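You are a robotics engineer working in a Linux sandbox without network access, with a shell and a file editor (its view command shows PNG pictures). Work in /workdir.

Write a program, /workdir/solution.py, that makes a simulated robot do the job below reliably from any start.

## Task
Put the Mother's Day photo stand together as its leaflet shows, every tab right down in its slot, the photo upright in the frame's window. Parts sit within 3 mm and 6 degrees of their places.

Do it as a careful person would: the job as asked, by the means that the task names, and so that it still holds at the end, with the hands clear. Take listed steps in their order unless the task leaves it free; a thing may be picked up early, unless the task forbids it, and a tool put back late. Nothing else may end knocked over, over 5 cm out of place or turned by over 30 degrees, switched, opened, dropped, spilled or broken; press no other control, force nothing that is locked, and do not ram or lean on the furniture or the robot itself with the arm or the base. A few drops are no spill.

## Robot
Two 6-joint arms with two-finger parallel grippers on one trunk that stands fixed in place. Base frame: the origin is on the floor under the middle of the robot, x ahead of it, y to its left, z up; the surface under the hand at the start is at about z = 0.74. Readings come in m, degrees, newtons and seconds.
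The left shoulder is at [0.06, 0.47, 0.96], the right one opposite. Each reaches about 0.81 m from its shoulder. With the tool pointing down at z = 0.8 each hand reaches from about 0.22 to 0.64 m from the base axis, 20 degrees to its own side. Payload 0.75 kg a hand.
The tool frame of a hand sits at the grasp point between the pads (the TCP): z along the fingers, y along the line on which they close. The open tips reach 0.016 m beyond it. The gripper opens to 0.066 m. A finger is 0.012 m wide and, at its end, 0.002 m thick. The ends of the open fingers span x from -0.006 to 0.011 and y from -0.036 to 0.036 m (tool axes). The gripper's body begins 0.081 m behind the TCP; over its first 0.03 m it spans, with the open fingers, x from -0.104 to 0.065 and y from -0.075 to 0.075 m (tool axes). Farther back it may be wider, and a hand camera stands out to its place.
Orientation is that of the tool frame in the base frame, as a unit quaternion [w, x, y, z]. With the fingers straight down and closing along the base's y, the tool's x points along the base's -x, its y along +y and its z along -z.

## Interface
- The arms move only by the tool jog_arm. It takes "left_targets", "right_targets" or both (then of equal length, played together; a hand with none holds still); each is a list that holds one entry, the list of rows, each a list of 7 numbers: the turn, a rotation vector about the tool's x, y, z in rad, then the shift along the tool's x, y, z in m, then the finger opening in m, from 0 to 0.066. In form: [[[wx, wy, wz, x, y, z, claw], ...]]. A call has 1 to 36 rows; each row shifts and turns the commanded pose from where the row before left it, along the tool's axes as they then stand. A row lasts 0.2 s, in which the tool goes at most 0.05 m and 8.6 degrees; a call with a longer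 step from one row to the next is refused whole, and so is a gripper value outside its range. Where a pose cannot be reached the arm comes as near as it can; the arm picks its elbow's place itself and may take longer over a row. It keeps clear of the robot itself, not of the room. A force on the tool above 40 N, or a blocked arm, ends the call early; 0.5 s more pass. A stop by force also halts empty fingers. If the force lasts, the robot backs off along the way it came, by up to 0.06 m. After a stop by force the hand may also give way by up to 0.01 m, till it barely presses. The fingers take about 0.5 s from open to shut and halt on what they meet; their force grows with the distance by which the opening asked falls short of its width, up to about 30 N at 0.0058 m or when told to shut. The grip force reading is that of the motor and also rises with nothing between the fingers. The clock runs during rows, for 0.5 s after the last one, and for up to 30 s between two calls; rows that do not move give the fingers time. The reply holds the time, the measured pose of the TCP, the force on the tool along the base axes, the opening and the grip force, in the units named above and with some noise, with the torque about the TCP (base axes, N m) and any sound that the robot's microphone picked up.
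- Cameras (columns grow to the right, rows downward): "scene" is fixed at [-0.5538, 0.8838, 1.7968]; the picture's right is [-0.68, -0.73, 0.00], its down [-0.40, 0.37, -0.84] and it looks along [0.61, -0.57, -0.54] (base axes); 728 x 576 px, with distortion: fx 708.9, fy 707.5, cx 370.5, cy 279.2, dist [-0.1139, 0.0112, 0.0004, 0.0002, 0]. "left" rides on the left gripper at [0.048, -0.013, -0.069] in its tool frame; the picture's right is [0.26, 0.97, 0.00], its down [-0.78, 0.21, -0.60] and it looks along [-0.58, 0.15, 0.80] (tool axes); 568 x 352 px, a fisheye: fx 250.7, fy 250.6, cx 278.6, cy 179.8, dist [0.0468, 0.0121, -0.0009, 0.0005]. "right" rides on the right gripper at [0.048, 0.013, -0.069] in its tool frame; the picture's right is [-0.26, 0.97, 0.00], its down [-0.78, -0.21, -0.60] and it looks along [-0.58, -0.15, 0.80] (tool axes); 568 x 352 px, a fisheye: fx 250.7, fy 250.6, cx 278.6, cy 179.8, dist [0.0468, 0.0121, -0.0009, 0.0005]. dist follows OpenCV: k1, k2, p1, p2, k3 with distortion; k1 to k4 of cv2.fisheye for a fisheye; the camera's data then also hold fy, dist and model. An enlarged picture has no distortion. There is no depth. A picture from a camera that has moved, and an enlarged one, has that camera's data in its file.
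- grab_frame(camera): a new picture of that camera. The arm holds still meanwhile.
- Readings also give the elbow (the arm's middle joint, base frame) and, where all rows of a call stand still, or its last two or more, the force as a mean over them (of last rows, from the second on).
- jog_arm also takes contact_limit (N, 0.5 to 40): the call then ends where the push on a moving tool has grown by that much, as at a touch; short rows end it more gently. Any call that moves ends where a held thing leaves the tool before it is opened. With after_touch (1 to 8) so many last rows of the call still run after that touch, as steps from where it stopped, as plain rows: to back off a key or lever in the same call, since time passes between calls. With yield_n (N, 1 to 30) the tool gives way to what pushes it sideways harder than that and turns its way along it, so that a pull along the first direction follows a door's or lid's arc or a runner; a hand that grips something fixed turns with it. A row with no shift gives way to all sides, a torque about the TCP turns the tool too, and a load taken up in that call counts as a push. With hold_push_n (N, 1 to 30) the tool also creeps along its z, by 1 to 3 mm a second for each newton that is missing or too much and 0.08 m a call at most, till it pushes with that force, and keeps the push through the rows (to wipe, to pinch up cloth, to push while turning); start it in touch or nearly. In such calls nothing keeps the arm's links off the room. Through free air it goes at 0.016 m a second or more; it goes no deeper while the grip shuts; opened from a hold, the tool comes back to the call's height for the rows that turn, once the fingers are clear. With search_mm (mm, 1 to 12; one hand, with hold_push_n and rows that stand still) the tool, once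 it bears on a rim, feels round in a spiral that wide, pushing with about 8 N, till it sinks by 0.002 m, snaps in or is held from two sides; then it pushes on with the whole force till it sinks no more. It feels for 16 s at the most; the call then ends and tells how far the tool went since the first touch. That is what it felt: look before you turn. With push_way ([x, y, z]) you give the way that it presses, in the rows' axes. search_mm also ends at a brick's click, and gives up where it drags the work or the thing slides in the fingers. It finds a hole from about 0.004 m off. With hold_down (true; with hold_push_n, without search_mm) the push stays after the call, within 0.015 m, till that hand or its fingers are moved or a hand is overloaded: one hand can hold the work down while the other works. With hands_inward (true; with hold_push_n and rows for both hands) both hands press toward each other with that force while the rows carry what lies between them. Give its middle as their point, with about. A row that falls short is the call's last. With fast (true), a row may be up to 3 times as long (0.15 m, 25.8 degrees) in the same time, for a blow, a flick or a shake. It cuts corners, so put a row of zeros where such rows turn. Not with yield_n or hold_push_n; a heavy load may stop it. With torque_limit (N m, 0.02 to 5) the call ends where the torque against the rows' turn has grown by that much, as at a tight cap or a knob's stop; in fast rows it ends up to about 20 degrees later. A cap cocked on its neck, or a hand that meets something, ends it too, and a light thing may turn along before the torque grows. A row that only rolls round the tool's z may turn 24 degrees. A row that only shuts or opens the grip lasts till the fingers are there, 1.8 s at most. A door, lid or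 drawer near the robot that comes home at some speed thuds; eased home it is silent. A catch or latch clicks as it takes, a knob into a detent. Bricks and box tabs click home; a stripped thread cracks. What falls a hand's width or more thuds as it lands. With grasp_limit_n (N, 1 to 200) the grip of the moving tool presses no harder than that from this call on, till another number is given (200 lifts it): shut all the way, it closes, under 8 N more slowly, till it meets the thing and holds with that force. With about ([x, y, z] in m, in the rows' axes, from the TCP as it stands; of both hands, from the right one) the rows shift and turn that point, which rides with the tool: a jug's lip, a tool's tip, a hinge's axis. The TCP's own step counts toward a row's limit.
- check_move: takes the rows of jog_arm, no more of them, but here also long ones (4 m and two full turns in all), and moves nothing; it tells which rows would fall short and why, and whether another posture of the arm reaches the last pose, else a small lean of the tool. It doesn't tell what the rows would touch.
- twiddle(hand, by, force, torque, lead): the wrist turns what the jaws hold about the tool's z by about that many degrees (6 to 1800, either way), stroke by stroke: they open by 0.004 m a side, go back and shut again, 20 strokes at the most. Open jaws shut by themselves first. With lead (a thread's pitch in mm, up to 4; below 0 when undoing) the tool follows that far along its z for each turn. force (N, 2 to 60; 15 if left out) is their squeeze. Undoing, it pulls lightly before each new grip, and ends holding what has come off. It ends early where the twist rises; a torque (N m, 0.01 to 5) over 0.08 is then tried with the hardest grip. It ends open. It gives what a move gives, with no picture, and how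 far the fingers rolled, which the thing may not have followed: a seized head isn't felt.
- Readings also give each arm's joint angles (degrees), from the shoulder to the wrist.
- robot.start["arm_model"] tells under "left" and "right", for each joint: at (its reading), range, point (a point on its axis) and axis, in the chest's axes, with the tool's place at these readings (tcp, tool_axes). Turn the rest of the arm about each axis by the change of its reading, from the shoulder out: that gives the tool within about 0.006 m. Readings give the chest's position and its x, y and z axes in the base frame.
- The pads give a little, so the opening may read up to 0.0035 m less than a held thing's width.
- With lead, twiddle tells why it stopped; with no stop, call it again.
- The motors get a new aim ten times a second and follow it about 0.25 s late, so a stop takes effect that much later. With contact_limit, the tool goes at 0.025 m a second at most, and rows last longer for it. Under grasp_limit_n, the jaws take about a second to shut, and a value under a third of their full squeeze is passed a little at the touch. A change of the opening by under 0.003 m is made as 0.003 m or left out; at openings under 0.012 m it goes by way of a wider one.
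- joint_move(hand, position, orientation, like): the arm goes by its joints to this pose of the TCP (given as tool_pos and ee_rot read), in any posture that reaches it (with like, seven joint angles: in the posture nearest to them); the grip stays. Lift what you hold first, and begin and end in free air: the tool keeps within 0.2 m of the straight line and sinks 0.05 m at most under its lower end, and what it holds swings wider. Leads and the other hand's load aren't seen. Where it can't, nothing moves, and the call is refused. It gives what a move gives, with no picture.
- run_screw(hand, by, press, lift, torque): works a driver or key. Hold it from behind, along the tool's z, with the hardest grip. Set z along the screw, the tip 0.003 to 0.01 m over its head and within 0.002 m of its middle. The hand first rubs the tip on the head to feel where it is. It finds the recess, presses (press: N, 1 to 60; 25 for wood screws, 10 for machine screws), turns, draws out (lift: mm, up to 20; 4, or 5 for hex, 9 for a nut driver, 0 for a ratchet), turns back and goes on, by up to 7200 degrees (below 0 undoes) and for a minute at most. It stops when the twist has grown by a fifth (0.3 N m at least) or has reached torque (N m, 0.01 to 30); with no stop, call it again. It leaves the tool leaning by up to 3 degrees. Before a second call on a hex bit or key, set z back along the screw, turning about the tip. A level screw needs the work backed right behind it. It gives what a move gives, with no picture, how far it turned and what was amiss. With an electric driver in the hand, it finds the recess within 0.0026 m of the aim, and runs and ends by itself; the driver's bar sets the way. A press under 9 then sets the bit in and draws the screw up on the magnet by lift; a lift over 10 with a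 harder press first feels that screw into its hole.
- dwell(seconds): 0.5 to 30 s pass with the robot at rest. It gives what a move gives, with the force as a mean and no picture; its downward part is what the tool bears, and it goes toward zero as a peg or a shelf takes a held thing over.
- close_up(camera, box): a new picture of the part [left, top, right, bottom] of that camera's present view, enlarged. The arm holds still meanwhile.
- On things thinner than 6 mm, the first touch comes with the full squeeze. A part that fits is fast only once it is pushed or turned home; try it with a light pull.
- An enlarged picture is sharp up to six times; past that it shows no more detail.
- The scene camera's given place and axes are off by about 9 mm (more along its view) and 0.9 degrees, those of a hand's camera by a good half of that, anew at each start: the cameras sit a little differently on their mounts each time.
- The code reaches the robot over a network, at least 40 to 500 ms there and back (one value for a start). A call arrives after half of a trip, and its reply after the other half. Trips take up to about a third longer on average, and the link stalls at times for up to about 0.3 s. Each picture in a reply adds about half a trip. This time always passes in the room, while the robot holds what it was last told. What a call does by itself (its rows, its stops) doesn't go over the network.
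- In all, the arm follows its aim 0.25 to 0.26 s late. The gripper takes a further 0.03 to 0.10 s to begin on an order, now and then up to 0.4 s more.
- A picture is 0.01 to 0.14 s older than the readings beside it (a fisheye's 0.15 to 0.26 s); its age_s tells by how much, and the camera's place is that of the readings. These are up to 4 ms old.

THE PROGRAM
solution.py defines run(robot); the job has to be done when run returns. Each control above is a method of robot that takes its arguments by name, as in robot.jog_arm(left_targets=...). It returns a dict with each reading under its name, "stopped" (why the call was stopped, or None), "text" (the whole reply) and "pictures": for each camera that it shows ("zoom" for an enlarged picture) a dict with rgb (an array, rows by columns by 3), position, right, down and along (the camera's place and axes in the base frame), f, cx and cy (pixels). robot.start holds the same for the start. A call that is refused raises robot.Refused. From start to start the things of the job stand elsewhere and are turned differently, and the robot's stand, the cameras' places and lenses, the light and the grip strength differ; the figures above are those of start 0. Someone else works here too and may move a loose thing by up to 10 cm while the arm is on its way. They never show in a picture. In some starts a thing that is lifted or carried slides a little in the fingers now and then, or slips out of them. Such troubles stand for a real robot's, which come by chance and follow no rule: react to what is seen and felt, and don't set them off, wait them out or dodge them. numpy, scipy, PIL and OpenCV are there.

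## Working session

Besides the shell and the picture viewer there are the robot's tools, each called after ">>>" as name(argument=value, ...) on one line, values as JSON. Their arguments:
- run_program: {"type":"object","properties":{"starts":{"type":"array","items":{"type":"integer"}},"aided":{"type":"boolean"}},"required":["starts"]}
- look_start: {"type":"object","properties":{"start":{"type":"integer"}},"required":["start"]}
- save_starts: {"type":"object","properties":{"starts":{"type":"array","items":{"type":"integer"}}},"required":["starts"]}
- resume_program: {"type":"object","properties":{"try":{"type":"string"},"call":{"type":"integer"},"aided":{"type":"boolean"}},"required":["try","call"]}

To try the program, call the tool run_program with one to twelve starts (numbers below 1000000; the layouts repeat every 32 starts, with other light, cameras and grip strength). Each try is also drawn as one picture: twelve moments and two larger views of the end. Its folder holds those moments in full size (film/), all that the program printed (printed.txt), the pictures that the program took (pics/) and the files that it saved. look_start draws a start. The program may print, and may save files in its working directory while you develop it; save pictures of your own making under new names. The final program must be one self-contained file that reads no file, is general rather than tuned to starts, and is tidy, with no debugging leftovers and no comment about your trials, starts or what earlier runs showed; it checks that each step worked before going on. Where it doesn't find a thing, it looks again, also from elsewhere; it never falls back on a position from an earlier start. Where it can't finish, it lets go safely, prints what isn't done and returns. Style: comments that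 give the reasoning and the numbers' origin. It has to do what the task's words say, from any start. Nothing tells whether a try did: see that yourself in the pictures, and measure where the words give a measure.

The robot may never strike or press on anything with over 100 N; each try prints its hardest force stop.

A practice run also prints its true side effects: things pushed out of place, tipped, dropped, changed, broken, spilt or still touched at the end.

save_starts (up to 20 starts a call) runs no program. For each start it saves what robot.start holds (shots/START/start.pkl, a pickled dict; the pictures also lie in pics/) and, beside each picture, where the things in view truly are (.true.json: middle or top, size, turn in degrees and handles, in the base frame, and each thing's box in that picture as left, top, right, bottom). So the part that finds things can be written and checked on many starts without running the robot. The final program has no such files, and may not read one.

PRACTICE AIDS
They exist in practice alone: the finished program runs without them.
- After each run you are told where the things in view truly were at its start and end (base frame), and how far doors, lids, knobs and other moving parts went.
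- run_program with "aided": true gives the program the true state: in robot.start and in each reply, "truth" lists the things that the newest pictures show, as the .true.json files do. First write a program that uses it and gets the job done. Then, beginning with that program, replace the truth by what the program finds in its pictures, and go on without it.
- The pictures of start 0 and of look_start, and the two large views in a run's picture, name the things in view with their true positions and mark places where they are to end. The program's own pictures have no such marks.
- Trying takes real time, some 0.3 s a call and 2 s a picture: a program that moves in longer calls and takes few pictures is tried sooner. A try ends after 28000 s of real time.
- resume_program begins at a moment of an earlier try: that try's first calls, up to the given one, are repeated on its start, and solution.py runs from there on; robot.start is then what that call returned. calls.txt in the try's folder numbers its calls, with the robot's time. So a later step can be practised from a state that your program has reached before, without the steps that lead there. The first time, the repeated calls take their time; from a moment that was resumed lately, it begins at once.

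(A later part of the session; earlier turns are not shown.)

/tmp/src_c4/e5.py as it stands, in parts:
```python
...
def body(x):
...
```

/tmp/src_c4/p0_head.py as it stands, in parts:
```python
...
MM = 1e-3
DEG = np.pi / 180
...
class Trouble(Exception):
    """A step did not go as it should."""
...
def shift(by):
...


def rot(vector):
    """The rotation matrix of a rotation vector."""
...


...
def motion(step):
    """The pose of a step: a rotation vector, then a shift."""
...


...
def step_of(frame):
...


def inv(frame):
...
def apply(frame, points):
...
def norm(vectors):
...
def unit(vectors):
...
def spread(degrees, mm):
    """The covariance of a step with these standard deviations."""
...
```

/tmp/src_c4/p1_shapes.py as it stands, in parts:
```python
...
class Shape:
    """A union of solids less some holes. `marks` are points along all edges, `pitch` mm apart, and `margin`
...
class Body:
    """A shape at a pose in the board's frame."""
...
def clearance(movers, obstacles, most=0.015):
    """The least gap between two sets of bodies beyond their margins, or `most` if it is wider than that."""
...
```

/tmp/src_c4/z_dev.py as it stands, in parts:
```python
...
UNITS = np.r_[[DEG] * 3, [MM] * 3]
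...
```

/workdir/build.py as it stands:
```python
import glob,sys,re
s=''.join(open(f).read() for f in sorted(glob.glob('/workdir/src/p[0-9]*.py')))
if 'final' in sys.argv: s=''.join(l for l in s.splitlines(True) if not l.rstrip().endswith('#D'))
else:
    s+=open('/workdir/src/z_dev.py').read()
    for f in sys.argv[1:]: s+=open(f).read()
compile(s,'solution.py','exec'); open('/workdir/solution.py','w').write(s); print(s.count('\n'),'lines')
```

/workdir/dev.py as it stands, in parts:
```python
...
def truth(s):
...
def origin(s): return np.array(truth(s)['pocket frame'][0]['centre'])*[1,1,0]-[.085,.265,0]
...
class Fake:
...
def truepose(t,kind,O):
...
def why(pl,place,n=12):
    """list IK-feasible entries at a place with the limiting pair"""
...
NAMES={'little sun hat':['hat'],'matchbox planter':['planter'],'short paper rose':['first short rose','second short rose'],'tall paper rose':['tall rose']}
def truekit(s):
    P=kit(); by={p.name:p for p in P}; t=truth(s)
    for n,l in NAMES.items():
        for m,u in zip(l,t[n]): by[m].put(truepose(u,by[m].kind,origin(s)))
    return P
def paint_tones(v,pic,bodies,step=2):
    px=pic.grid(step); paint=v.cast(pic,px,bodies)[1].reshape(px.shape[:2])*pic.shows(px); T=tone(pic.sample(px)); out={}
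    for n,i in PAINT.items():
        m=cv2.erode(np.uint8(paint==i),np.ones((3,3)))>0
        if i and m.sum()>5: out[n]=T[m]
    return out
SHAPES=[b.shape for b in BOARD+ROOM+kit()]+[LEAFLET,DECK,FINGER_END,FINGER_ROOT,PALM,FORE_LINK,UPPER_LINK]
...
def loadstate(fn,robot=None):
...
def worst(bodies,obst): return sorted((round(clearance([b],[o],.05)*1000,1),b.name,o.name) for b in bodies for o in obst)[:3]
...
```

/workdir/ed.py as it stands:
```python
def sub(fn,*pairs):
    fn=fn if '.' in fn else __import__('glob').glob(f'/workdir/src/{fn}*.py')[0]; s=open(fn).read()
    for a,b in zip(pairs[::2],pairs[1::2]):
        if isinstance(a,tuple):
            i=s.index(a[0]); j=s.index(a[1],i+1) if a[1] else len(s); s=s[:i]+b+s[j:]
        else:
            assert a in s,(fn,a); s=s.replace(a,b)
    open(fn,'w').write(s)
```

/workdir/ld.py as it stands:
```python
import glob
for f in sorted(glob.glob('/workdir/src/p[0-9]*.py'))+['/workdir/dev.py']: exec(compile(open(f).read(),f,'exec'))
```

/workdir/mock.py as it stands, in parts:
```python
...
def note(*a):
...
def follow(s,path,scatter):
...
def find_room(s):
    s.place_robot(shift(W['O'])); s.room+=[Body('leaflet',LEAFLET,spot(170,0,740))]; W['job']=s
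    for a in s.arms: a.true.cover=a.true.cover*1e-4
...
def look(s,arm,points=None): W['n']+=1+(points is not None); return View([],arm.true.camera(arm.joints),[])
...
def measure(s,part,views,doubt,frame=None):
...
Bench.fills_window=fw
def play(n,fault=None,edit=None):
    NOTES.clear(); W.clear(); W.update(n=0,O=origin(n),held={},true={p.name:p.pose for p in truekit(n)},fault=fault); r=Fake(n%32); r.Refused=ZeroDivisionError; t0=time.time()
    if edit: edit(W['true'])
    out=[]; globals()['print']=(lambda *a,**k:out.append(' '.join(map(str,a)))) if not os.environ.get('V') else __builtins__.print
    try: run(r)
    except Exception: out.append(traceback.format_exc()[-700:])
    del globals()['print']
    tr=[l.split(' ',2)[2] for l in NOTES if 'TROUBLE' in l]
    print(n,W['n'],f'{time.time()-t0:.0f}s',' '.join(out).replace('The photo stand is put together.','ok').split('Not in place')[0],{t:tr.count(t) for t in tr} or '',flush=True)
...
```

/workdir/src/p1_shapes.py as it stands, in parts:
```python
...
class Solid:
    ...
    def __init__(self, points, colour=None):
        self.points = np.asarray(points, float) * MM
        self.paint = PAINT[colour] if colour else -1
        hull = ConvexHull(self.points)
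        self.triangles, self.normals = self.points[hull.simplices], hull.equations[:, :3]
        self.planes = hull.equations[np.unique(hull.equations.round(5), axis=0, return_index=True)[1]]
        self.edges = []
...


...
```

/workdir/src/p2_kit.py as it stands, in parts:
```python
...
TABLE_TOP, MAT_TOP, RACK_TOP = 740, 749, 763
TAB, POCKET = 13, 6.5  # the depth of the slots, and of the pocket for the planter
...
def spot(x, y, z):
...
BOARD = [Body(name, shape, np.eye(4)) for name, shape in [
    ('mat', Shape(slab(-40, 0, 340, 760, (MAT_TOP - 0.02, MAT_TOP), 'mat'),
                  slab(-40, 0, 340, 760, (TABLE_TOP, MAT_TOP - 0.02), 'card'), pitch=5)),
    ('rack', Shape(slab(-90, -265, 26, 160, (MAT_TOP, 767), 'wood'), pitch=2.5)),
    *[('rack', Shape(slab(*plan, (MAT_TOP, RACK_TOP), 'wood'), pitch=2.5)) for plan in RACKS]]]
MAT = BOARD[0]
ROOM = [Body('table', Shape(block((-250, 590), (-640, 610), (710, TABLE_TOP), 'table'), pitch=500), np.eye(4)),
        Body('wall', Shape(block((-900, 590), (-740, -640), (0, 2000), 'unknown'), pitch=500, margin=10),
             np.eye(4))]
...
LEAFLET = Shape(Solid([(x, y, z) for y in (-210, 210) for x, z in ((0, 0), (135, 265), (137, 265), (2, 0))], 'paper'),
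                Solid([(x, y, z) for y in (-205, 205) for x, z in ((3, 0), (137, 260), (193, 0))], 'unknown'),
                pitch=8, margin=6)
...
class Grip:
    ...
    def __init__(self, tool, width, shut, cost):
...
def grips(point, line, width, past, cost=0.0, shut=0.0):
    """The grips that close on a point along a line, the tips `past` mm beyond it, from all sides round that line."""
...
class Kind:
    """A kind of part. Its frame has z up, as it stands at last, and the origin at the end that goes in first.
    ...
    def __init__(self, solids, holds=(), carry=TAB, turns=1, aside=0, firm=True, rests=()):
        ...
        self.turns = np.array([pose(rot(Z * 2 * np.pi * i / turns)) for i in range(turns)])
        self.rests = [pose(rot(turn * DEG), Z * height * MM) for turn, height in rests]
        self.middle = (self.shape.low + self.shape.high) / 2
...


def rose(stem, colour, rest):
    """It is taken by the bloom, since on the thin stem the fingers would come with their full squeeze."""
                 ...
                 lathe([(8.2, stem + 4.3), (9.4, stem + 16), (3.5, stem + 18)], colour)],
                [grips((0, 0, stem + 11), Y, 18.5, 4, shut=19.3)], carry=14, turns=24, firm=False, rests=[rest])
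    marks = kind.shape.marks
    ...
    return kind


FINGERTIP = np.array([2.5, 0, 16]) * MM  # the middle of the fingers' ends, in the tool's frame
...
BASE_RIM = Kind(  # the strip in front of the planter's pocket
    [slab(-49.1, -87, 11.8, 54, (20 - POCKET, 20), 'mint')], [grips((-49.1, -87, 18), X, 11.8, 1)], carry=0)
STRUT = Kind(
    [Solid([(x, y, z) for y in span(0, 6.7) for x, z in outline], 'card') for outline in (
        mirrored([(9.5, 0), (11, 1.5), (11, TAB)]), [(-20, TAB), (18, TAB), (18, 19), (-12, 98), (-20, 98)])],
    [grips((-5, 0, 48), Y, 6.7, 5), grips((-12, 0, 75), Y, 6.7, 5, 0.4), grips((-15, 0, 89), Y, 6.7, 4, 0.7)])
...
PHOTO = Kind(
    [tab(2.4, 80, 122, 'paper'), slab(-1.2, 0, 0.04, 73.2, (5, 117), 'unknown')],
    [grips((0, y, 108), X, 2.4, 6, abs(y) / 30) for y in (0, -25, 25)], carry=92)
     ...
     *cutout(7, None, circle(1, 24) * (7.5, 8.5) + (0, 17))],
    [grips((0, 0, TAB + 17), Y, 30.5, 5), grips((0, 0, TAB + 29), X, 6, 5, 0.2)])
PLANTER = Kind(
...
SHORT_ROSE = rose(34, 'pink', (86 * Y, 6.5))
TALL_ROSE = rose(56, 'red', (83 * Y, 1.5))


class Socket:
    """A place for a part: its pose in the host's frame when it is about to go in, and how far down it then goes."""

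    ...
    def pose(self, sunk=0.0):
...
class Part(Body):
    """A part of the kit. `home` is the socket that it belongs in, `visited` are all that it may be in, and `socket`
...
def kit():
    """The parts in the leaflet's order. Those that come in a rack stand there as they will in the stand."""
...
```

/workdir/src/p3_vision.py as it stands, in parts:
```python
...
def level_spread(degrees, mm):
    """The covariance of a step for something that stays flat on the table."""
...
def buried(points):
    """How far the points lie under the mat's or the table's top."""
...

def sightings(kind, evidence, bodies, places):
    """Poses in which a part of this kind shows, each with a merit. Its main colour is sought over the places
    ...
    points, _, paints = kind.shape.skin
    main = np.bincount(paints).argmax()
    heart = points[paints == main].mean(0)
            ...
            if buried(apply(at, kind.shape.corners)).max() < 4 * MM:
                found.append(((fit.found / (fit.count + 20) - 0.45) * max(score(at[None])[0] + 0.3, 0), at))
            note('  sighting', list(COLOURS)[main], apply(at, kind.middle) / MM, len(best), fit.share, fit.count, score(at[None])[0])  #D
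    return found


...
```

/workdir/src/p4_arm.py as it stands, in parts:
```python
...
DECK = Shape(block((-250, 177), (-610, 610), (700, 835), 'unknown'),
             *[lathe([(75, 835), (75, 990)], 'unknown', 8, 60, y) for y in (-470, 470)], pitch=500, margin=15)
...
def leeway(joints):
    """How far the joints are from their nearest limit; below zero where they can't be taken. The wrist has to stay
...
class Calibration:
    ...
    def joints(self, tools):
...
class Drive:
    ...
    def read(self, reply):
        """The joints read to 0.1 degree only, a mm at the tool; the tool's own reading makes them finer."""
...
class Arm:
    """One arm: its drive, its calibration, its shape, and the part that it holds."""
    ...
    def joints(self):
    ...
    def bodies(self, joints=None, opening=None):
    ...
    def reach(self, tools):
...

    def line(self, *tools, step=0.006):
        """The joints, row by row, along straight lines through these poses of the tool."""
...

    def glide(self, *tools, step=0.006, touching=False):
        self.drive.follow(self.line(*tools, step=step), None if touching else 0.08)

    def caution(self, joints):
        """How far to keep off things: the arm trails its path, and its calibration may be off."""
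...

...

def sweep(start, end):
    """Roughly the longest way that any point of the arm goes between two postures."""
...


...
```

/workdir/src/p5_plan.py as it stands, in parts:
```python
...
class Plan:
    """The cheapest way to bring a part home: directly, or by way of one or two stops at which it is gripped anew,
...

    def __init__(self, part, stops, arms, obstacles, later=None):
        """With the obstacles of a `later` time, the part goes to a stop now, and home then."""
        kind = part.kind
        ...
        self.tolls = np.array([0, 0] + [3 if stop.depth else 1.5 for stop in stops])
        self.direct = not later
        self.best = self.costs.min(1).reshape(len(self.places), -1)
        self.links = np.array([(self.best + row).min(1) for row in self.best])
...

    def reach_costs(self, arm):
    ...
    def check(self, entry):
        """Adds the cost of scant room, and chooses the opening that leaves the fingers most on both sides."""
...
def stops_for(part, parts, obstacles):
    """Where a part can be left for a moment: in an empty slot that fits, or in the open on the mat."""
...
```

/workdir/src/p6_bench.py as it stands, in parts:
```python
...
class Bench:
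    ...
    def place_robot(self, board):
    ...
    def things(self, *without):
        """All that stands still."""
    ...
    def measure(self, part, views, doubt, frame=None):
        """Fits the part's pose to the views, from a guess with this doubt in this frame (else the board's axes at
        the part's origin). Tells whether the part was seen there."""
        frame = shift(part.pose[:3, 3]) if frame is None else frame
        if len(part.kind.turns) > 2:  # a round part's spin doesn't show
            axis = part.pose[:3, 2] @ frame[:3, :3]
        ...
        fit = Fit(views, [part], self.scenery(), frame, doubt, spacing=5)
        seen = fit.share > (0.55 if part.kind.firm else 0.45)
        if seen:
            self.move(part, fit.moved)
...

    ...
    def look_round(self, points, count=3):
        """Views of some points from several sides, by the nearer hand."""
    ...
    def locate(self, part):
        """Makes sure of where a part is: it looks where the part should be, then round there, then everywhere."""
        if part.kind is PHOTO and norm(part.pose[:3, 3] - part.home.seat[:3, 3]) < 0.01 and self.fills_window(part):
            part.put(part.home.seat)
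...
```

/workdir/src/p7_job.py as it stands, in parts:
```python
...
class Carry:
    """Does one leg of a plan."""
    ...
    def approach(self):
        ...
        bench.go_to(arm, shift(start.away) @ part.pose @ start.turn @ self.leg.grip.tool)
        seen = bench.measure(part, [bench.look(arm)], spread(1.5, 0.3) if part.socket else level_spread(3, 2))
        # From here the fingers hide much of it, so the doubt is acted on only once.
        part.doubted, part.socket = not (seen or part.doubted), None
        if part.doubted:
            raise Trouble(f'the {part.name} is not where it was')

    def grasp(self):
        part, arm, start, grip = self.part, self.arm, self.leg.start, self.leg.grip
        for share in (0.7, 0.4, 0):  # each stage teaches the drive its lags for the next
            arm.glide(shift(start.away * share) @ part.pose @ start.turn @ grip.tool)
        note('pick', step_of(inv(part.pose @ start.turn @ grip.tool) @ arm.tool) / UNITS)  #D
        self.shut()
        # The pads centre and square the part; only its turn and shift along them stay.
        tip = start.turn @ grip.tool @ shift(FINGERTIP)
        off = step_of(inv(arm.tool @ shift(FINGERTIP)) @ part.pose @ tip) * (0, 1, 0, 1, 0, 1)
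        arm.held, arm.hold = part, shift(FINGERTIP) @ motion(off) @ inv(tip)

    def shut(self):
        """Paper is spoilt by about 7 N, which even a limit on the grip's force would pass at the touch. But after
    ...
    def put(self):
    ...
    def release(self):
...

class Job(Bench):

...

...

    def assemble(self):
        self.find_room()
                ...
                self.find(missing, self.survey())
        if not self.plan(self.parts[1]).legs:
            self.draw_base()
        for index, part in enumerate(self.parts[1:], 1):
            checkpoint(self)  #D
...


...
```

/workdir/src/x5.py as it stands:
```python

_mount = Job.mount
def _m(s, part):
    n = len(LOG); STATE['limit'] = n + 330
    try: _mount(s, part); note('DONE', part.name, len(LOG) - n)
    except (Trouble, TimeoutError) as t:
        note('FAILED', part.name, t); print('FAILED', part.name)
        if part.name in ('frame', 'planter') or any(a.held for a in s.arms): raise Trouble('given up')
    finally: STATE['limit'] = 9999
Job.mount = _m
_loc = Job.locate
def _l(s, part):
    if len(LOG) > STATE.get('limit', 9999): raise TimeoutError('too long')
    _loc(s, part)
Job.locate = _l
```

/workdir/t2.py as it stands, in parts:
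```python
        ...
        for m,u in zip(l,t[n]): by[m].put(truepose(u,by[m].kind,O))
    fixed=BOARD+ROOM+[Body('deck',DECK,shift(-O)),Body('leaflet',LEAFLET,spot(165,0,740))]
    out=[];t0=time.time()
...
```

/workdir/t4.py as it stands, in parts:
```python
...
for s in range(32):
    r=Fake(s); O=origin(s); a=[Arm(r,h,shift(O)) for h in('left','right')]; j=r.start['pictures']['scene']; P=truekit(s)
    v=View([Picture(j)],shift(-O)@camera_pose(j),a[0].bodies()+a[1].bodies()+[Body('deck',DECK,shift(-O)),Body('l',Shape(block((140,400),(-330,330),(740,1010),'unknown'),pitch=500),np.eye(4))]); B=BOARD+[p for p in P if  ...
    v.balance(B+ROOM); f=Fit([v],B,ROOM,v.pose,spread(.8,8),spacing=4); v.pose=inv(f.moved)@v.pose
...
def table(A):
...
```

```bash
cd /workdir && export OMP_NUM_THREADS=1; mkdir -p seen; cat > mkseen.py <<'E'
exec(open('ld.py').read())
for s in range(32):
    fs=sorted(f for f in glob.glob('runs/0[2-9]?_start*/state*.pkl') if int(f.split('start')[1].split('/')[0])%32==s and int(f.split('state')[1][:-4])<60)
    t=truth(s); O=origin(s)
    for f in fs[::-1]:
        try: j=loadstate(f)
        except Exception: continue
        P={p.name:p.pose for p in j.parts if p.known and not p.socket and any(norm(p.middle-(u['centre']-O))<.006 for n,l in NAMES.items() if p.name in l for u in t[n])}
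        if len(P)==5: P['leaflet']=[b.pose for b in j.room if b.name=='leaflet']; pickle.dump(P,open(f'seen/{s}.pkl','wb')); print(s,P['leaflet'][0][:2,3].round(3)*1000,len(P['leaflet']),end='; '); break
E
python3 mkseen.py; cat > a.py <<'E'
from ed import sub
sub('dev.py','''        for m,u in zip(l,t[n]): by[m].put(truepose(u,by[m].kind,origin(s)))
    return P
''','''        for m,u in zip(l,t[n]): by[m].put(truepose(u,by[m].kind,origin(s)))
    if s%32==8: by['tall rose'].put(truepose(dict(u,yaw=62),TALL_ROSE,origin(s)))
    for n,T in seen(s).items():
        if n in by: by[n].put(T)
    return P
def seen(s): return pickle.load(open(f'/workdir/seen/{s%32}.pkl','rb')) if os.path.exists(f'/workdir/seen/{s%32}.pkl') else {}
def leaflets(s): return [Body('leaflet',LEAFLET,T) for T in seen(s).get('leaflet',[spot(170,0,740)])]
''')
sub('mock.py',"[Body('leaflet',LEAFLET,spot(170,0,740))]","leaflets(W['start'])","W.update(n=0,","W.update(n=0,start=n,")
sub('t2.py',("P=kit();","    fixed="),"P=truekit(s)\n",",Body('leaflet',LEAFLET,spot(165,0,740))]","]+leaflets(s)")
E
python3 a.py; cat > a.py <<'E'
exec(open('ld.py').read())
s=14; r=Fake(s); O=origin(s); arms=[Arm(r,h,shift(O)) for h in('left','right')]; P=truekit(s)
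for p in P[1:7]: p.put(p.home.seat)
p=P[7]; ob=BOARD+ROOM+[Body('deck',DECK,shift(-O))]+leaflets(s)+[q for q in P if q is not p]; pl=Plan(p,stops_for(p,P,ob),arms,ob)
print(pl.cost); rc=pl.reach_costs(arms[1])
for g in np.flatnonzero(np.isfinite(rc[0,0]))[::3]:
    T=pl.tools[0,0,g]; e=(0,0,g,1); 
    if e not in pl.stations: pl.check(e)
    st=pl.stations[e]; q=arms[1].true.joints(shift(st.away)@T)
    print(g,T[:3,2],pl.costs[e].round(1),st.away/MM,(q/DEG).round(),worst(arms[1].bodies(q,st.opening),ob+[p])[0])
E
python3 a.py
```

```text
0 [205. -61.] 1; 2 [192.  65.] 1; 3 [191.  45.] 1; 4 [194.  -8.] 1; 6 [181.  44.] 1; 7 [198. -35.] 1; 9 [171.  52.] 1; 13 [171.  24.] 1; 14 [171.   9.] 1; 16 [174.  45.] 1; 20 [183.  30.] 1; 23 [174.  47.] 1; 24 [189.  -7.] 1; 25 [188. -68.] 1; 28 [175. -56.] 1; inf
37 [ 0.71  0.   -0.71] inf [-9.18  0.   22.17] [   9.   15.  147. -167.   27.   -6.] (np.float64(10.7), 'finger', 'letter O')
46 [ 0.13  0.   -0.99] 0.1 [-3.14  0.   47.9 ] [  5.  15. 116.  -1.  41.   6.] (np.float64(31.7), 'finger', 'letter O')
52 [-0.26  0.   -0.97] 0.1 [ 6.27  0.   47.59] [ 4. 29. 93.  1. 72.  4.] (np.float64(30.9), 'finger', 'letter O')
58 [-0.61  0.   -0.79] 0.2 [15.43  0.   45.45] [  4.  48.  67.   2. 102.   3.] (np.float64(28.3), 'finger', 'letter O')
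122 [ 0.   -0.99 -0.13] inf [0.   7.91 9.02] [ 33.  57.  87. -58. 102. 150.] (np.float64(-11.9), 'palm', 'rack')
128 [ 0.   -0.87 -0.5 ] inf [ 0.    6.   10.39] [ 30.  43.  96. -49.  84. 145.] (np.float64(-5.0), 'palm', 'right letter M')
131 [ 0.   -0.79 -0.61] inf [ 0.    5.31 10.76] [ 28.  40.  98. -45.  78. -37.] (np.float64(-5.1), 'palm', 'right letter M')
134 [ 0.   -0.61 -0.79] 0.2 [ 0.   15.43 45.45] [ 24.  28. 101. -36.  72. 132.] (np.float64(37.1), 'finger', 'letter O')
137 [ 0.   -0.5  -0.87] 0.2 [ 0.   12.42 46.36] [ 22.  25. 103. -30.  67. -52.] (np.float64(37.6), 'finger', 'letter O')
140 [ 0.   -0.26 -0.97] 0.2 [ 0.    6.27 47.59] [ 13.  20. 107. -17.  58. 113.] (np.float64(38.6), 'finger', 'letter O')
143 [ 0.   -0.13 -0.99] 0.1 [ 0.    3.14 47.9 ] [ 10.  18. 108.  -9.  55. -75.] (np.float64(39.1), 'finger', 'letter O')
146 [ 0.    0.13 -0.99] 0.1 [ 0.   -3.14 47.9 ] [  0.  17. 109.   9.  54.  85.] (np.float64(39.1), 'finger', 'letter O')
149 [ 0.    0.26 -0.97] 0.2 [ 0.   -6.27 47.59] [  -4.   18.  109.   18.   55. -105.] (np.float64(38.6), 'finger', 'letter O')
152 [ 0.    0.5  -0.87] 0.2 [  0.   -12.42  46.36] [-13.  22. 108.  34.  61.  58.] (np.float64(37.6), 'finger', 'letter O')
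155 [ 0.    0.61 -0.79] 0.2 [  0.   -15.43  45.45] [ -16.   25.  107.   40.   66. -128.] (np.float64(37.1), 'finger', 'letter O')
158 [ 0.    0.79 -0.61] 0.3 [  0.   -21.23  43.05] [-22.  33. 104.  49.  76.  41.] (np.float64(36.4), 'finger', 'letter O')
161 [ 0.    0.87 -0.5 ] 0.3 [  0.   -24.    41.57] [ -24.   36.  103.   53.   82. -142.] (np.float64(35.9), 'finger', 'letter O')
167 [ 0.    0.99 -0.13] inf [ 0.   -7.91  9.02] [ -25.   54.   96.   64.   96. -153.] (np.float64(0.1), 'finger', 'letter O')
```

```bash
cd /workdir && export OMP_NUM_THREADS=1; cat > a.py <<'E'
from ed import sub
sub('p1', "        self.triangles, self.normals = self.points[hull.simplices], hull.equations[:, :3]\n",
 "        self.triangles, self.normals, self.volume = self.points[hull.simplices], hull.equations[:, :3], hull.volume\n")
sub('p3', "main = np.bincount(paints).argmax()", "main = max(kind.shape.solids, key=lambda solid: solid.volume).paint")
sub('p2', "    [grips((0, 0, TAB + 17), Y, 30.5, 5), grips((0, 0, TAB + 29), X, 6, 5, 0.2)])",
"""    [*[grips((0, 0, TAB + 17), rot(X * lean * DEG) @ Y, 30.5, 5) for lean in (0, -15, 15)],
     grips((0, 0, TAB + 29), X, 6, 5, 0.2)])""",
"TALL_ROSE = rose(56, 'red', (83 * Y, 1.5))\n", """TALL_ROSE = rose(56, 'red', (83 * Y, 1.5))
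# The roses again, with places for fingers that stay open on both sides of the stem.
BY_THE_STEM = {kind: Kind(kind.shape.solids, [grips((0, 0, z), Y, 4, 2.5) for z in places], carry=0, turns=24)
               for kind, places in ((SHORT_ROSE, (24, 10)), (TALL_ROSE, (46, 30)))}
""")
sub('p5', '''    def __init__(self, part, stops, arms, obstacles, later=None):
        """With the obstacles of a `later` time, the part goes to a stop now, and home then."""''',
'''    def __init__(self, part, stops, arms, obstacles, later=None, direct=True):
        """The obstacles may be others `later`, when the part goes home. Unless `direct`, it has to make a stop."""''',
"        self.direct = not later\n", "        self.direct = direct\n")
sub('p4', ('''    def line(self, *tools''', '    def caution'), '''    def glide(self, *tools, step=0.006, touching=False):
        self.drive.follow(self.reach(line(self.tool, *tools, step=step)), None if touching else 0.08)

''', 'def sweep(start, end):', '''def line(*tools, step):
    """The tool's poses, row by row, along straight lines from the first of these through the others."""
    stages = []
    for last, tool in zip(tools, tools[1:]):
        move = step_of(inv(last) @ tool)
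        count = int(max(norm(move[3:]), norm(move[:3]) * 0.15) / step) + 1
        stages += [last @ motion(move * (i + 1) / count) for i in range(count)]
        stages += stages[-1:] * 2 * (tool is not tools[-1])  # the arm is late; don't cut the corner
    return np.array(stages)


def sweep(start, end):''')
sub('p6', '''        the part's origin). Tells whether the part was seen there."""''', '''        the part's origin). Tells whether the part was seen there, or gives None if it would be hidden."""''',
'''        seen = fit.share > (0.55 if part.kind.firm else 0.45)
''','''        seen = bool(fit.share > (0.55 if part.kind.firm else 0.45)) if fit.count > 12 else None
''')
sub('p7', ('''        seen = bench.measure(part, [bench.look(arm)]''', '''        self.shut()'''), '''        seen = bench.measure(part, [bench.look(arm)], spread(1.5, 0.3) if part.socket else level_spread(3, 2))
        # From here the fingers hide much of it, so the doubt is acted on only once.
        part.doubted, part.socket = seen is False and not part.doubted, None
        if part.doubted:
            raise Trouble(f'the {part.name} is not where it was')

    def descend(self):
        part, arm, start, grip = self.part, self.arm, self.leg.start, self.leg.grip
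        for share in (0.7, 0.4, 0):  # each stage teaches the drive its lags for the next
            arm.glide(shift(start.away * share) @ part.pose @ start.turn @ grip.tool)
        note('pick', step_of(inv(part.pose @ start.turn @ grip.tool) @ arm.tool) / UNITS)  #D

    def grasp(self):
        part, arm, start, grip = self.part, self.arm, self.leg.start, self.leg.grip
        self.descend()
''', ('class Job(Bench):', '    def assemble'), '''class Slide(Carry):
    """A leg on which the part stays on the table."""

    def ends(self):
        return [at @ station.turn @ self.leg.grip.tool
                for at, station in ((self.part.pose, self.leg.start), (self.socket.seat, self.leg.end))]

    def do(self):
        self.leg.start.opening = self.leg.end.opening = self.leg.grip.width + 5 * MM
        self.approach()
        try:
            self.descend()
            if self.kind not in BY_THE_STEM:
                self.shut()
            self.arm.glide(self.ends()[1], step=0.003, touching=True)
            self.part.put(self.socket.seat)
        finally:
            self.release()
            self.bench.locate(self.part)


class Job(Bench):
    """Chooses the moves and puts them in order."""

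    def plan(self, part):
        obstacles = self.things(part)
        return Plan(part, stops_for(part, self.parts, obstacles), self.arms, obstacles)

    def plan_ahead(self, part, wait=False):
        """A plan for a part whose turn is still to come. Either it is set aside now, or it is left to `wait` till
        the parts before it stand, which may then be some mm off."""
        turn, twins = self.parts.index(part), kit()
        for index, (twin, real) in enumerate(zip(twins, self.parts)):
            twin.put(twin.home.seat if 0 < index < turn else real.pose)
            twin.known = index != turn and (real.known or index < turn)
        later = BOARD + self.room + [twin for twin in twins if twin.known]
        off = [Body(twin.name, twin.shape, spot(6, y, 0) @ twin.pose) for twin in twins[1:turn] for y in (-6, 6)]
        first = later + off if wait else self.things(part)
        return Plan(twins[turn], stops_for(part, twins, first + later), self.arms, first, later, direct=wait)

    def slide(self, part, kind, goal, obstacles):
        """A way to slide the part to a pose with the grips of this kind, or None."""
        for leg in Plan(Part(part.name, kind, Socket(MAT, goal), Socket(MAT, part.pose)), [], self.arms, obstacles).legs:
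            move = Slide(self, part, leg)
            path = leg.arm.true.joints(line(*move.ends(), step=0.004))
            if leeway(path).min() > 0 and np.abs(np.diff(path, axis=0)).max(initial=0) < 20 * DEG and all(
                    clearance(leg.arm.bodies(joints, leg.grip.width + 5 * MM), obstacles, MM) > 0 for joints in path):
                return move
        return None

    def nudge(self, part, planner):
        """A way to slide and turn a rose that can't be gripped as it lies, or None. Small moves are tried first."""
        start, obstacles, best = part.pose, self.things(part), (np.inf, None)
        bloom = shift(apply(start, Z * (part.shape.high[2] - 0.009)))

        def room(at):
            return clearance([Body(part.name, part.shape, shift(Z * 2 * MM) @ at)], obstacles, 0)

        for size in np.linspace(0.3, 1, 80) if part.kind in BY_THE_STEM else ():
            step = self.random.uniform(-size, size, 6) * (0, 0, 80 * DEG, 0.06, 0.06, 0)
            step[3:] *= np.sign(step[3:] @ rot(step[:3] / 2) @ start[:3, 2])  # open fingers can't pull on the stem
            way = [bloom @ motion(step * share) @ inv(bloom) @ start for share in np.linspace(0, 1, 9)]
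            if best[0] > 2 + 6 * size and min(map(room, way)) > room(start) - MM:
                part.put(way[-1])
                cost = planner(part).cost
                part.put(start)
                if cost < best[0] and (move := self.slide(part, BY_THE_STEM[part.kind], way[-1], obstacles)):
                    best = cost, move
                    note('NUDGE', part.name, cost, step / UNITS, move.arm.side, move.ends()[0][2, :3])  #D
        return best[1]

    def next_move(self, part, planner):
        plan = planner(part)
        note('PLAN', part.name, plan.cost, [(leg.arm.side, leg.grip.width, leg.grip.tool[:3, 2]) for leg in plan.legs])  #D
        return Carry(self, part, plan.legs[0]) if plan.legs else self.nudge(part, planner)

    def set_aside(self, part):
        """Moves a loose part into the open if the stand would be much in the way when its turn comes."""
        for _ in range(5):
            waiting = self.plan_ahead(part, wait=True).cost
            if waiting < 3 or self.plan_ahead(part).cost + 0.5 > waiting or not self.next_move(part, self.plan_ahead):
                return
            note('ASIDE', part.name, waiting)  #D
            try:
                self.locate(part)
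                if move := self.next_move(part, self.plan_ahead):
                    move.do()
            except Trouble as trouble:
                self.trouble = trouble
                note('TROUBLE', trouble)  #D

    def draw_base(self):
        """Slides the base 3 cm toward the right shoulder, by the rim of the planter's pocket."""
        base = self.base
        others = [body for body in self.things(base) if body.high[2] > (MAT_TOP + 1) * MM]
        toward = unit((self.arms[1].true.shoulder[:3, 3] - base.middle) * (1, 1, 0)) * 0.03
        goal = max((shift(rot(Z * angle * DEG) @ toward) @ base.pose for angle in (0, -20, 20, 40)),
                   key=lambda at: clearance([Body('base', base.shape, at)], others))
        floor = Body('floor', base.shape, shift(-Z * POCKET * MM) @ base.pose)
        if move := self.slide(base, BASE_RIM, goal, others + [floor]):
            move.do()

    def mount(self, part):
        """Brings a part home, leg by leg."""
        self.trouble = Trouble(f'the {part.name} does not sit right down')
        for _ in range(12):
            try:
                if not part.socket:
                    self.locate(part)
                if part.socket is part.home:
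                    return
                if move := self.next_move(part, self.plan):
                    move.do()
                elif part.kind is STRUT and norm(self.base.pose[:2, 3]) < 0.015:
                    self.draw_base()
                else:
                    raise Trouble(f'no grip was found that brings the {part.name} to its place')
            except Trouble as trouble:
                self.trouble = trouble
                note('TROUBLE', trouble)  #D
        raise self.trouble

''', '''        if not self.plan(self.parts[1]).legs:
            self.draw_base()
''', '')
sub('p6', '''        if part.kind is PHOTO and norm(''', '''        if part is self.base:
            self.measure(part, self.look_round(apply(part.pose, part.shape.dots), 2), level_spread(5, 8))
        elif part.kind is PHOTO and norm(''')
sub('mock.py', "def play(", """_sd=Slide.release
def sd(s): _sd(s); W['true'][s.part.name]=s.part.pose
Slide.release=sd
def play(""")
E
python3 a.py; (V=1 python3 mock.py 2 8 14 > /tmp/m1 & V=1 python3 mock.py 4 23 > /tmp/m2; wait); cat /tmp/m1 /tmp/m2 | grep -E "NUDGE|ASIDE|TROUBLE|inf|^[^[]|letter O [0-9]\.[0-9]" | uniq -f1 | cut -c1-150
```

```text
Still running in the background as job /tmp/bash_jobs.1000/dacf3bc911c2 (pid 7805).
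```

```bash
cd /workdir; cat /tmp/m1 /tmp/m2 | grep -E "NUDGE|ASIDE|TROUBLE|inf|^[^[]|letter O [0-9]\.[0-9]" | uniq -f1 | cut -c1-150 | head -70
```

```text
[42] PLAN first short rose inf []
[42] NUDGE first short rose 4.13 [ -0.    -0.     5.38 -15.43  -9.6   -0.  ] right [-0.34  0.11 -0.93]
[42] NUDGE first short rose 3.95 [ -0.    -0.    -2.93  -3.98 -18.19  -0.  ] right [ 0.22 -0.11 -0.97]
[42] ASIDE first short rose inf
[52] PLAN first short rose inf []
[52] NUDGE first short rose 4.44 [ 0.    0.   16.35 -5.26 -3.17  0.  ] right [ 0.22 -0.11 -0.97]
[52] NUDGE first short rose 3.86 [ -0.    -0.    22.32 -10.45 -18.46  -0.  ] right [ 0.34 -0.11 -0.93]
[252] PLAN letter O 1.38 [('right', 0.0305, array([ 0.71,  0.  , -0.71]))]
The photo stand is put together.
2 535 33s  
[222] PLAN letter O 1.44 [('right', 0.0305, array([ 0.71,  0.  , -0.71]))]
The photo stand is put together.
8 507 26s  
[225] PLAN letter O 1.90 [('right', 0.0305, array([ 0.38, -0.24, -0.89]))]
The photo stand is put together.
14 482 26s  
[42] PLAN first short rose inf []
[42] ASIDE second short rose inf
[97] PLAN first short rose inf []
[250] PLAN letter O 1.44 [('right', 0.0305, array([ 0.71,  0.  , -0.71]))]
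[280] PLAN first short rose inf []
[421] TROUBLE no grip was found that brings the first short rose to its place
[431] PLAN first short rose inf []
[431] TROUBLE no grip was found that brings the first short rose to its place
[441] PLAN first short rose inf []
[441] TROUBLE no grip was found that brings the first short rose to its place
[451] PLAN first short rose inf []
[451] TROUBLE no grip was found that brings the first short rose to its place
[461] PLAN first short rose inf []
[461] TROUBLE no grip was found that brings the first short rose to its place
[472] PLAN first short rose inf []
[472] TROUBLE no grip was found that brings the first short rose to its place
[482] PLAN first short rose inf []
[482] TROUBLE no grip was found that brings the first short rose to its place
[493] PLAN first short rose inf []
[493] TROUBLE no grip was found that brings the first short rose to its place
[503] PLAN first short rose inf []
[503] TROUBLE no grip was found that brings the first short rose to its place
[513] PLAN first short rose inf []
[513] TROUBLE no grip was found that brings the first short rose to its place
[524] PLAN first short rose inf []
[524] TROUBLE no grip was found that brings the first short rose to its place
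[536] PLAN first short rose inf []
[536] TROUBLE no grip was found that brings the first short rose to its place
Stopped, because no grip was found that brings the first short rose to its place.
Not in place: first short rose, second short rose, tall rose.
4 538 250s  {'no grip was found that brings the first short rose to its place': 12}
[42] PLAN first short rose inf []
[42] PLAN second short rose inf []
[69] PLAN first short rose inf []
[69] PLAN second short rose inf []
[98] PLAN first short rose inf []
[98] PLAN second short rose inf []
[125] PLAN first short rose inf []
[125] PLAN second short rose inf []
[152] PLAN first short rose inf []
[152] PLAN second short rose inf []
[182] PLAN first short rose inf []
```

```bash
cd /workdir; kill -- -$(cat /tmp/bash_jobs.1000/dacf3bc911c2/pid); export OMP_NUM_THREADS=1; cat >> dev.py <<'E'
def truejob(s,upto=0):
    j=Job(Fake(s)); j.place_robot(shift(origin(s))); j.room+=leaflets(s)
    for p,q in zip(j.parts,truekit(s)): p.put(q.pose); p.known=True
    for p in j.parts[1:upto]: p.put(p.home.seat); p.socket=p.home
    for a in j.arms: a.true.cover=a.true.cover*1e-4
    return j
def note(*a): print(*[round(x,2) if isinstance(x,float) else x for x in a])
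E
cat > a.py <<'E'
exec(open('ld.py').read())
for s,n in((4,11),(23,11),(23,12)):
    j=truejob(s); p=j.parts[n]; ob=j.things(p); print(s,n,p.middle/MM,p.pose[:3,2],worst([p],ob))
    pl=Plan(Part(p.name,BY_THE_STEM[p.kind],Socket(MAT,p.pose),Socket(MAT,p.pose)),[],j.arms,ob); print('cage',pl.cost); why(pl,0,4)
    st=p.pose; bloom=shift(apply(st,Z*.043)); o=[]
    for a in range(-80,81,20):
        p.put(bloom@pose(rot(Z*a*DEG))@inv(bloom)@st); t=time.time(); o.append(f'{a}:{j.plan_ahead(p).cost:.1f}({time.time()-t:.1f}s)')
    print(*o)
E
python3 a.py
```

```text
4 11 [105.71 -40.98 756.71] [-0.5   0.86  0.04] [(np.float64(-1.0), 'first short rose', 'mat'), (np.float64(8.0), 'first short rose', 'table'), (np.float64(22.7), 'first short rose', 'second short rose')]
cage 9.410507607971692
  r g84 w4 z[ 0.44  0.3  -0.84] x[-0.5   0.86  0.04] c4.0 1.6 finger/mat
  r g60 w4 z[ 0.44  0.3  -0.84] x[ 0.5  -0.86 -0.04] c4.1 1.6 finger/mat
  r g59 w4 z[ 0.38  0.41 -0.83] x[ 0.56 -0.82 -0.15] c4.1 1.0 finger/mat
  r g85 w4 z[ 0.38  0.41 -0.83] x[-0.56  0.82  0.15] c4.1 1.0 finger/mat
-80:6.0(0.8s) -60:6.2(0.7s) -40:inf(0.1s) -20:inf(0.1s) 0:inf(0.1s) 20:inf(0.1s) 40:inf(0.1s) 60:inf(0.1s) 80:4.4(0.6s)
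23 11 [ -19.13 -324.31  765.47] [-0.6  -0.71 -0.37] [(np.float64(-1.2), 'first short rose', 'mat'), (np.float64(-0.7), 'first short rose', 'rack'), (np.float64(1.9), 'first short rose', 'letter O')]
cage inf
  r g64 w4 z[ 0.53  0.57 -0.62] x[0.39 0.49 0.78] c0.2 -3.2 finger/letter O
  r g16 w4 z[ 0.53  0.57 -0.62] x[0.39 0.49 0.78] c0.2 -4.2 palm/table
  r g15 w4 z[ 0.48  0.51 -0.72] x[0.46 0.56 0.69] c0.3 -2.4 finger/rack
  r g33 w4 z[ 0.48  0.51 -0.72] x[-0.46 -0.56 -0.69] c0.3 -2.4 finger/rack
-80:7.7(1.2s) -60:3.5(1.0s) -40:3.8(1.0s) -20:5.9(1.1s) 0:inf(0.2s) 20:inf(0.2s) 40:inf(0.2s) 60:inf(0.2s) 80:inf(0.2s)
23 12 [114.73 -28.4  756.34] [0.44 0.89 0.06] [(np.float64(-1.1), 'second short rose', 'mat'), (np.float64(7.9), 'second short rose', 'table'), (np.float64(33.8), 'second short rose', 'leaflet')]
cage 6.144939810376912
  r g54 w4 z[ 0.42  0.63 -0.66] x[-0.21 -0.64 -0.74] c1.5 -4.6 finger/base
  r g89 w4 z[ 0.38  0.54 -0.75] x[0.26 0.71 0.65] c1.5 -1.0 palm/right letter M
  r g55 w4 z[ 0.38  0.54 -0.75] x[-0.26 -0.71 -0.65] c1.5 0.1 finger/mat
  r g53 w4 z[ 0.44  0.71 -0.56] x[-0.16 -0.55 -0.82] c1.6 -9.8 finger/base
-80:inf(0.1s) -60:inf(0.1s) -40:inf(0.1s) -20:inf(0.1s) 0:inf(0.1s) 20:inf(0.1s) 40:inf(0.1s) 60:inf(0.1s) 80:inf(0.2s)
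```

```bash
cd /workdir; export OMP_NUM_THREADS=1; cat > b.py <<'E'
from ed import sub
sub('p3', '''def sightings(''', '''def at_rest(kind, at):
    """The pose, lifted out of the table. A round part gets the spin that has one of its grips level."""
    level = unit(np.cross(Z, at[:3, 2]) + Y * 1e-9)
    turn = np.c_[np.cross(level, at[:3, 2]), level, at[:3, 2]] if kind.round else at[:3, :3]
    return pose(turn, at[:3, 3] + Z * buried(apply(at, kind.shape.corners)).max())


def sightings(''', "+ 0.3, 0), at))", "+ 0.3, 0),\n                              at_rest(kind, at)))")
sub('p2', "        self.rests = [", "        self.round = turns > 2\n        self.rests = [",
"[grips((0, 0, stem + 11), Y, 18.5, 4, shut=19.3)], carry=14, turns=24, firm=False, rests=[rest])",
"[grips((0, 0, stem + 11), Y, 18.5, past, cost, 19.3) for past, cost in ((4, 0), (2, 2))],\n                carry=14, turns=24, firm=False, rests=[rest])")
sub('p6', "if len(part.kind.turns) > 2:  # a round part's spin doesn't show", "if part.kind.round:  # its spin doesn't show")
sub('dev.py', "if n in by: by[n].put(T)", "if n in by: by[n].put(at_rest(by[n].kind,T))")
E
python3 b.py; sed -i 's/Y \* 1e-9/Y * 1e-6/' src/p3_vision.py; python3 a.py | grep -v "^  "; grep -n "firm" src/p*.py
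```

```text
4 11 [105.71 -40.98 757.7 ] [-0.5   0.86  0.04] [(np.float64(0.2), 'first short rose', 'mat'), (np.float64(9.2), 'first short rose', 'table'), (np.float64(24.8), 'first short rose', 'second short rose')]
cage 8.754891351008864
-80:5.3(0.9s) -60:5.6(1.0s) -40:8.0(1.2s) -20:10.3(0.9s) 0:9.8(1.0s) 20:9.7(0.9s) 40:9.7(1.0s) 60:6.5(1.1s) 80:4.1(0.9s)
23 11 [ -19.13 -324.31  766.66] [-0.6  -0.71 -0.37] [(np.float64(-0.7), 'first short rose', 'rack'), (np.float64(0.2), 'first short rose', 'mat'), (np.float64(1.7), 'first short rose', 'letter O')]
cage inf
-80:6.1(1.5s) -60:3.4(1.2s) -40:4.0(1.5s) -20:5.7(1.5s) 0:8.3(1.2s) 20:10.2(1.4s) 40:11.8(1.4s) 60:11.4(1.4s) 80:11.6(1.3s)
23 12 [114.73 -28.4  757.47] [0.44 0.89 0.06] [(np.float64(0.2), 'second short rose', 'mat'), (np.float64(9.2), 'second short rose', 'table'), (np.float64(34.1), 'second short rose', 'leaflet')]
cage 5.708144227228306
-80:inf(0.3s) -60:inf(0.3s) -40:8.8(1.0s) -20:inf(0.3s) 0:8.9(1.0s) 20:inf(0.3s) 40:inf(0.3s) 60:inf(0.3s) 80:inf(0.3s)
src/p2_kit.py:80:    the same; aside: how far before its place it is brought down; firm: whether flat faces square it in the pads;
src/p2_kit.py:83:    def __init__(self, solids, holds=(), carry=TAB, turns=1, aside=0, firm=True, rests=()):
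src/p2_kit.py:84:        self.shape, self.carry, self.aside, self.firm = Shape(*solids), carry * MM, aside * MM, firm
src/p2_kit.py:99:                carry=14, turns=24, firm=False, rests=[rest])
src/p2_kit.py:139:    [grips((0, 0, 11), Y, 21, 3.5, shut=16)], carry=10, turns=24, firm=False, rests=[(0 * Y, 0)])  # about 13 N
src/p6_bench.py:165:        seen = bool(fit.share > (0.55 if part.kind.firm else 0.45)) if fit.count > 12 else None
src/p7_job.py:119:            sway = 0.5 if self.kind.firm else 1.5
src/p7_job.py:156:        if inside and not self.kind.firm:  # it may have given way in the fingers instead
src/p7_job.py:181:            if (attempt % 2 == 0 or not self.kind.firm) and not any(self.sight(2) for _ in range(3)):
```

```bash
cd /workdir; export OMP_NUM_THREADS=1; cat > b.py <<'E'
from ed import sub
sub('p2', '''aside: how far before its place it is brought down; firm: whether flat faces square it in the pads;
    rests: how it lies on a table, as a turn in degrees and the origin's height."""''', '''aside: how far before its place it is brought down; rests: how it lies on a table, as a turn in
    degrees and the origin's height."""''', "aside=0, firm=True,", "aside=0,", "self.aside, self.firm = Shape(*solids), carry * MM, aside * MM, firm", "self.aside = Shape(*solids), carry * MM, aside * MM", " firm=False,", "")
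sub('p6', "(0.55 if part.kind.firm else 0.45)", "(0.45 if part.kind.round else 0.55)")
sub('p7', "sway = 0.5 if self.kind.firm else 1.5", "sway = 1.5 if self.kind.round else 0.5  # flat faces square a part in the pads", "not self.kind.firm", "self.kind.round",
"seen &= any(bench.measure(part, close, spread(np.array([sway, 3, sway]), np.array([2, 0.7, 2])) * wider,\n                                      arm.tool @ shift(FINGERTIP)) for wider in (1, 8))",
"doubt = spread(np.array([sway, 3, sway]), np.array([2, 0.7, 2]))\n            found = any(bench.measure(part, close, doubt * wider, arm.tool @ shift(FINGERTIP)) for wider in (1, 8))",
"seen &= bench.measure(part, close", "found = bench.measure(part, close", "note('seen', seen, self", "note('seen', seen, found, self", "        return seen\n", "        return seen and found\n")
E
python3 b.py; (timeout 300 python3 mock.py 9 2 > /tmp/m1 & timeout 300 python3 mock.py 4 > /tmp/m2; wait); cat /tmp/m1 /tmp/m2; python3 build.py src/x5.py; (V=1 nohup python3 mock.py 15 23 > /tmp/m3 2>&1 &)
```

```text
9 559 51s ok 
2 516 40s ok 
4 578 40s ok 
2045 lines
```

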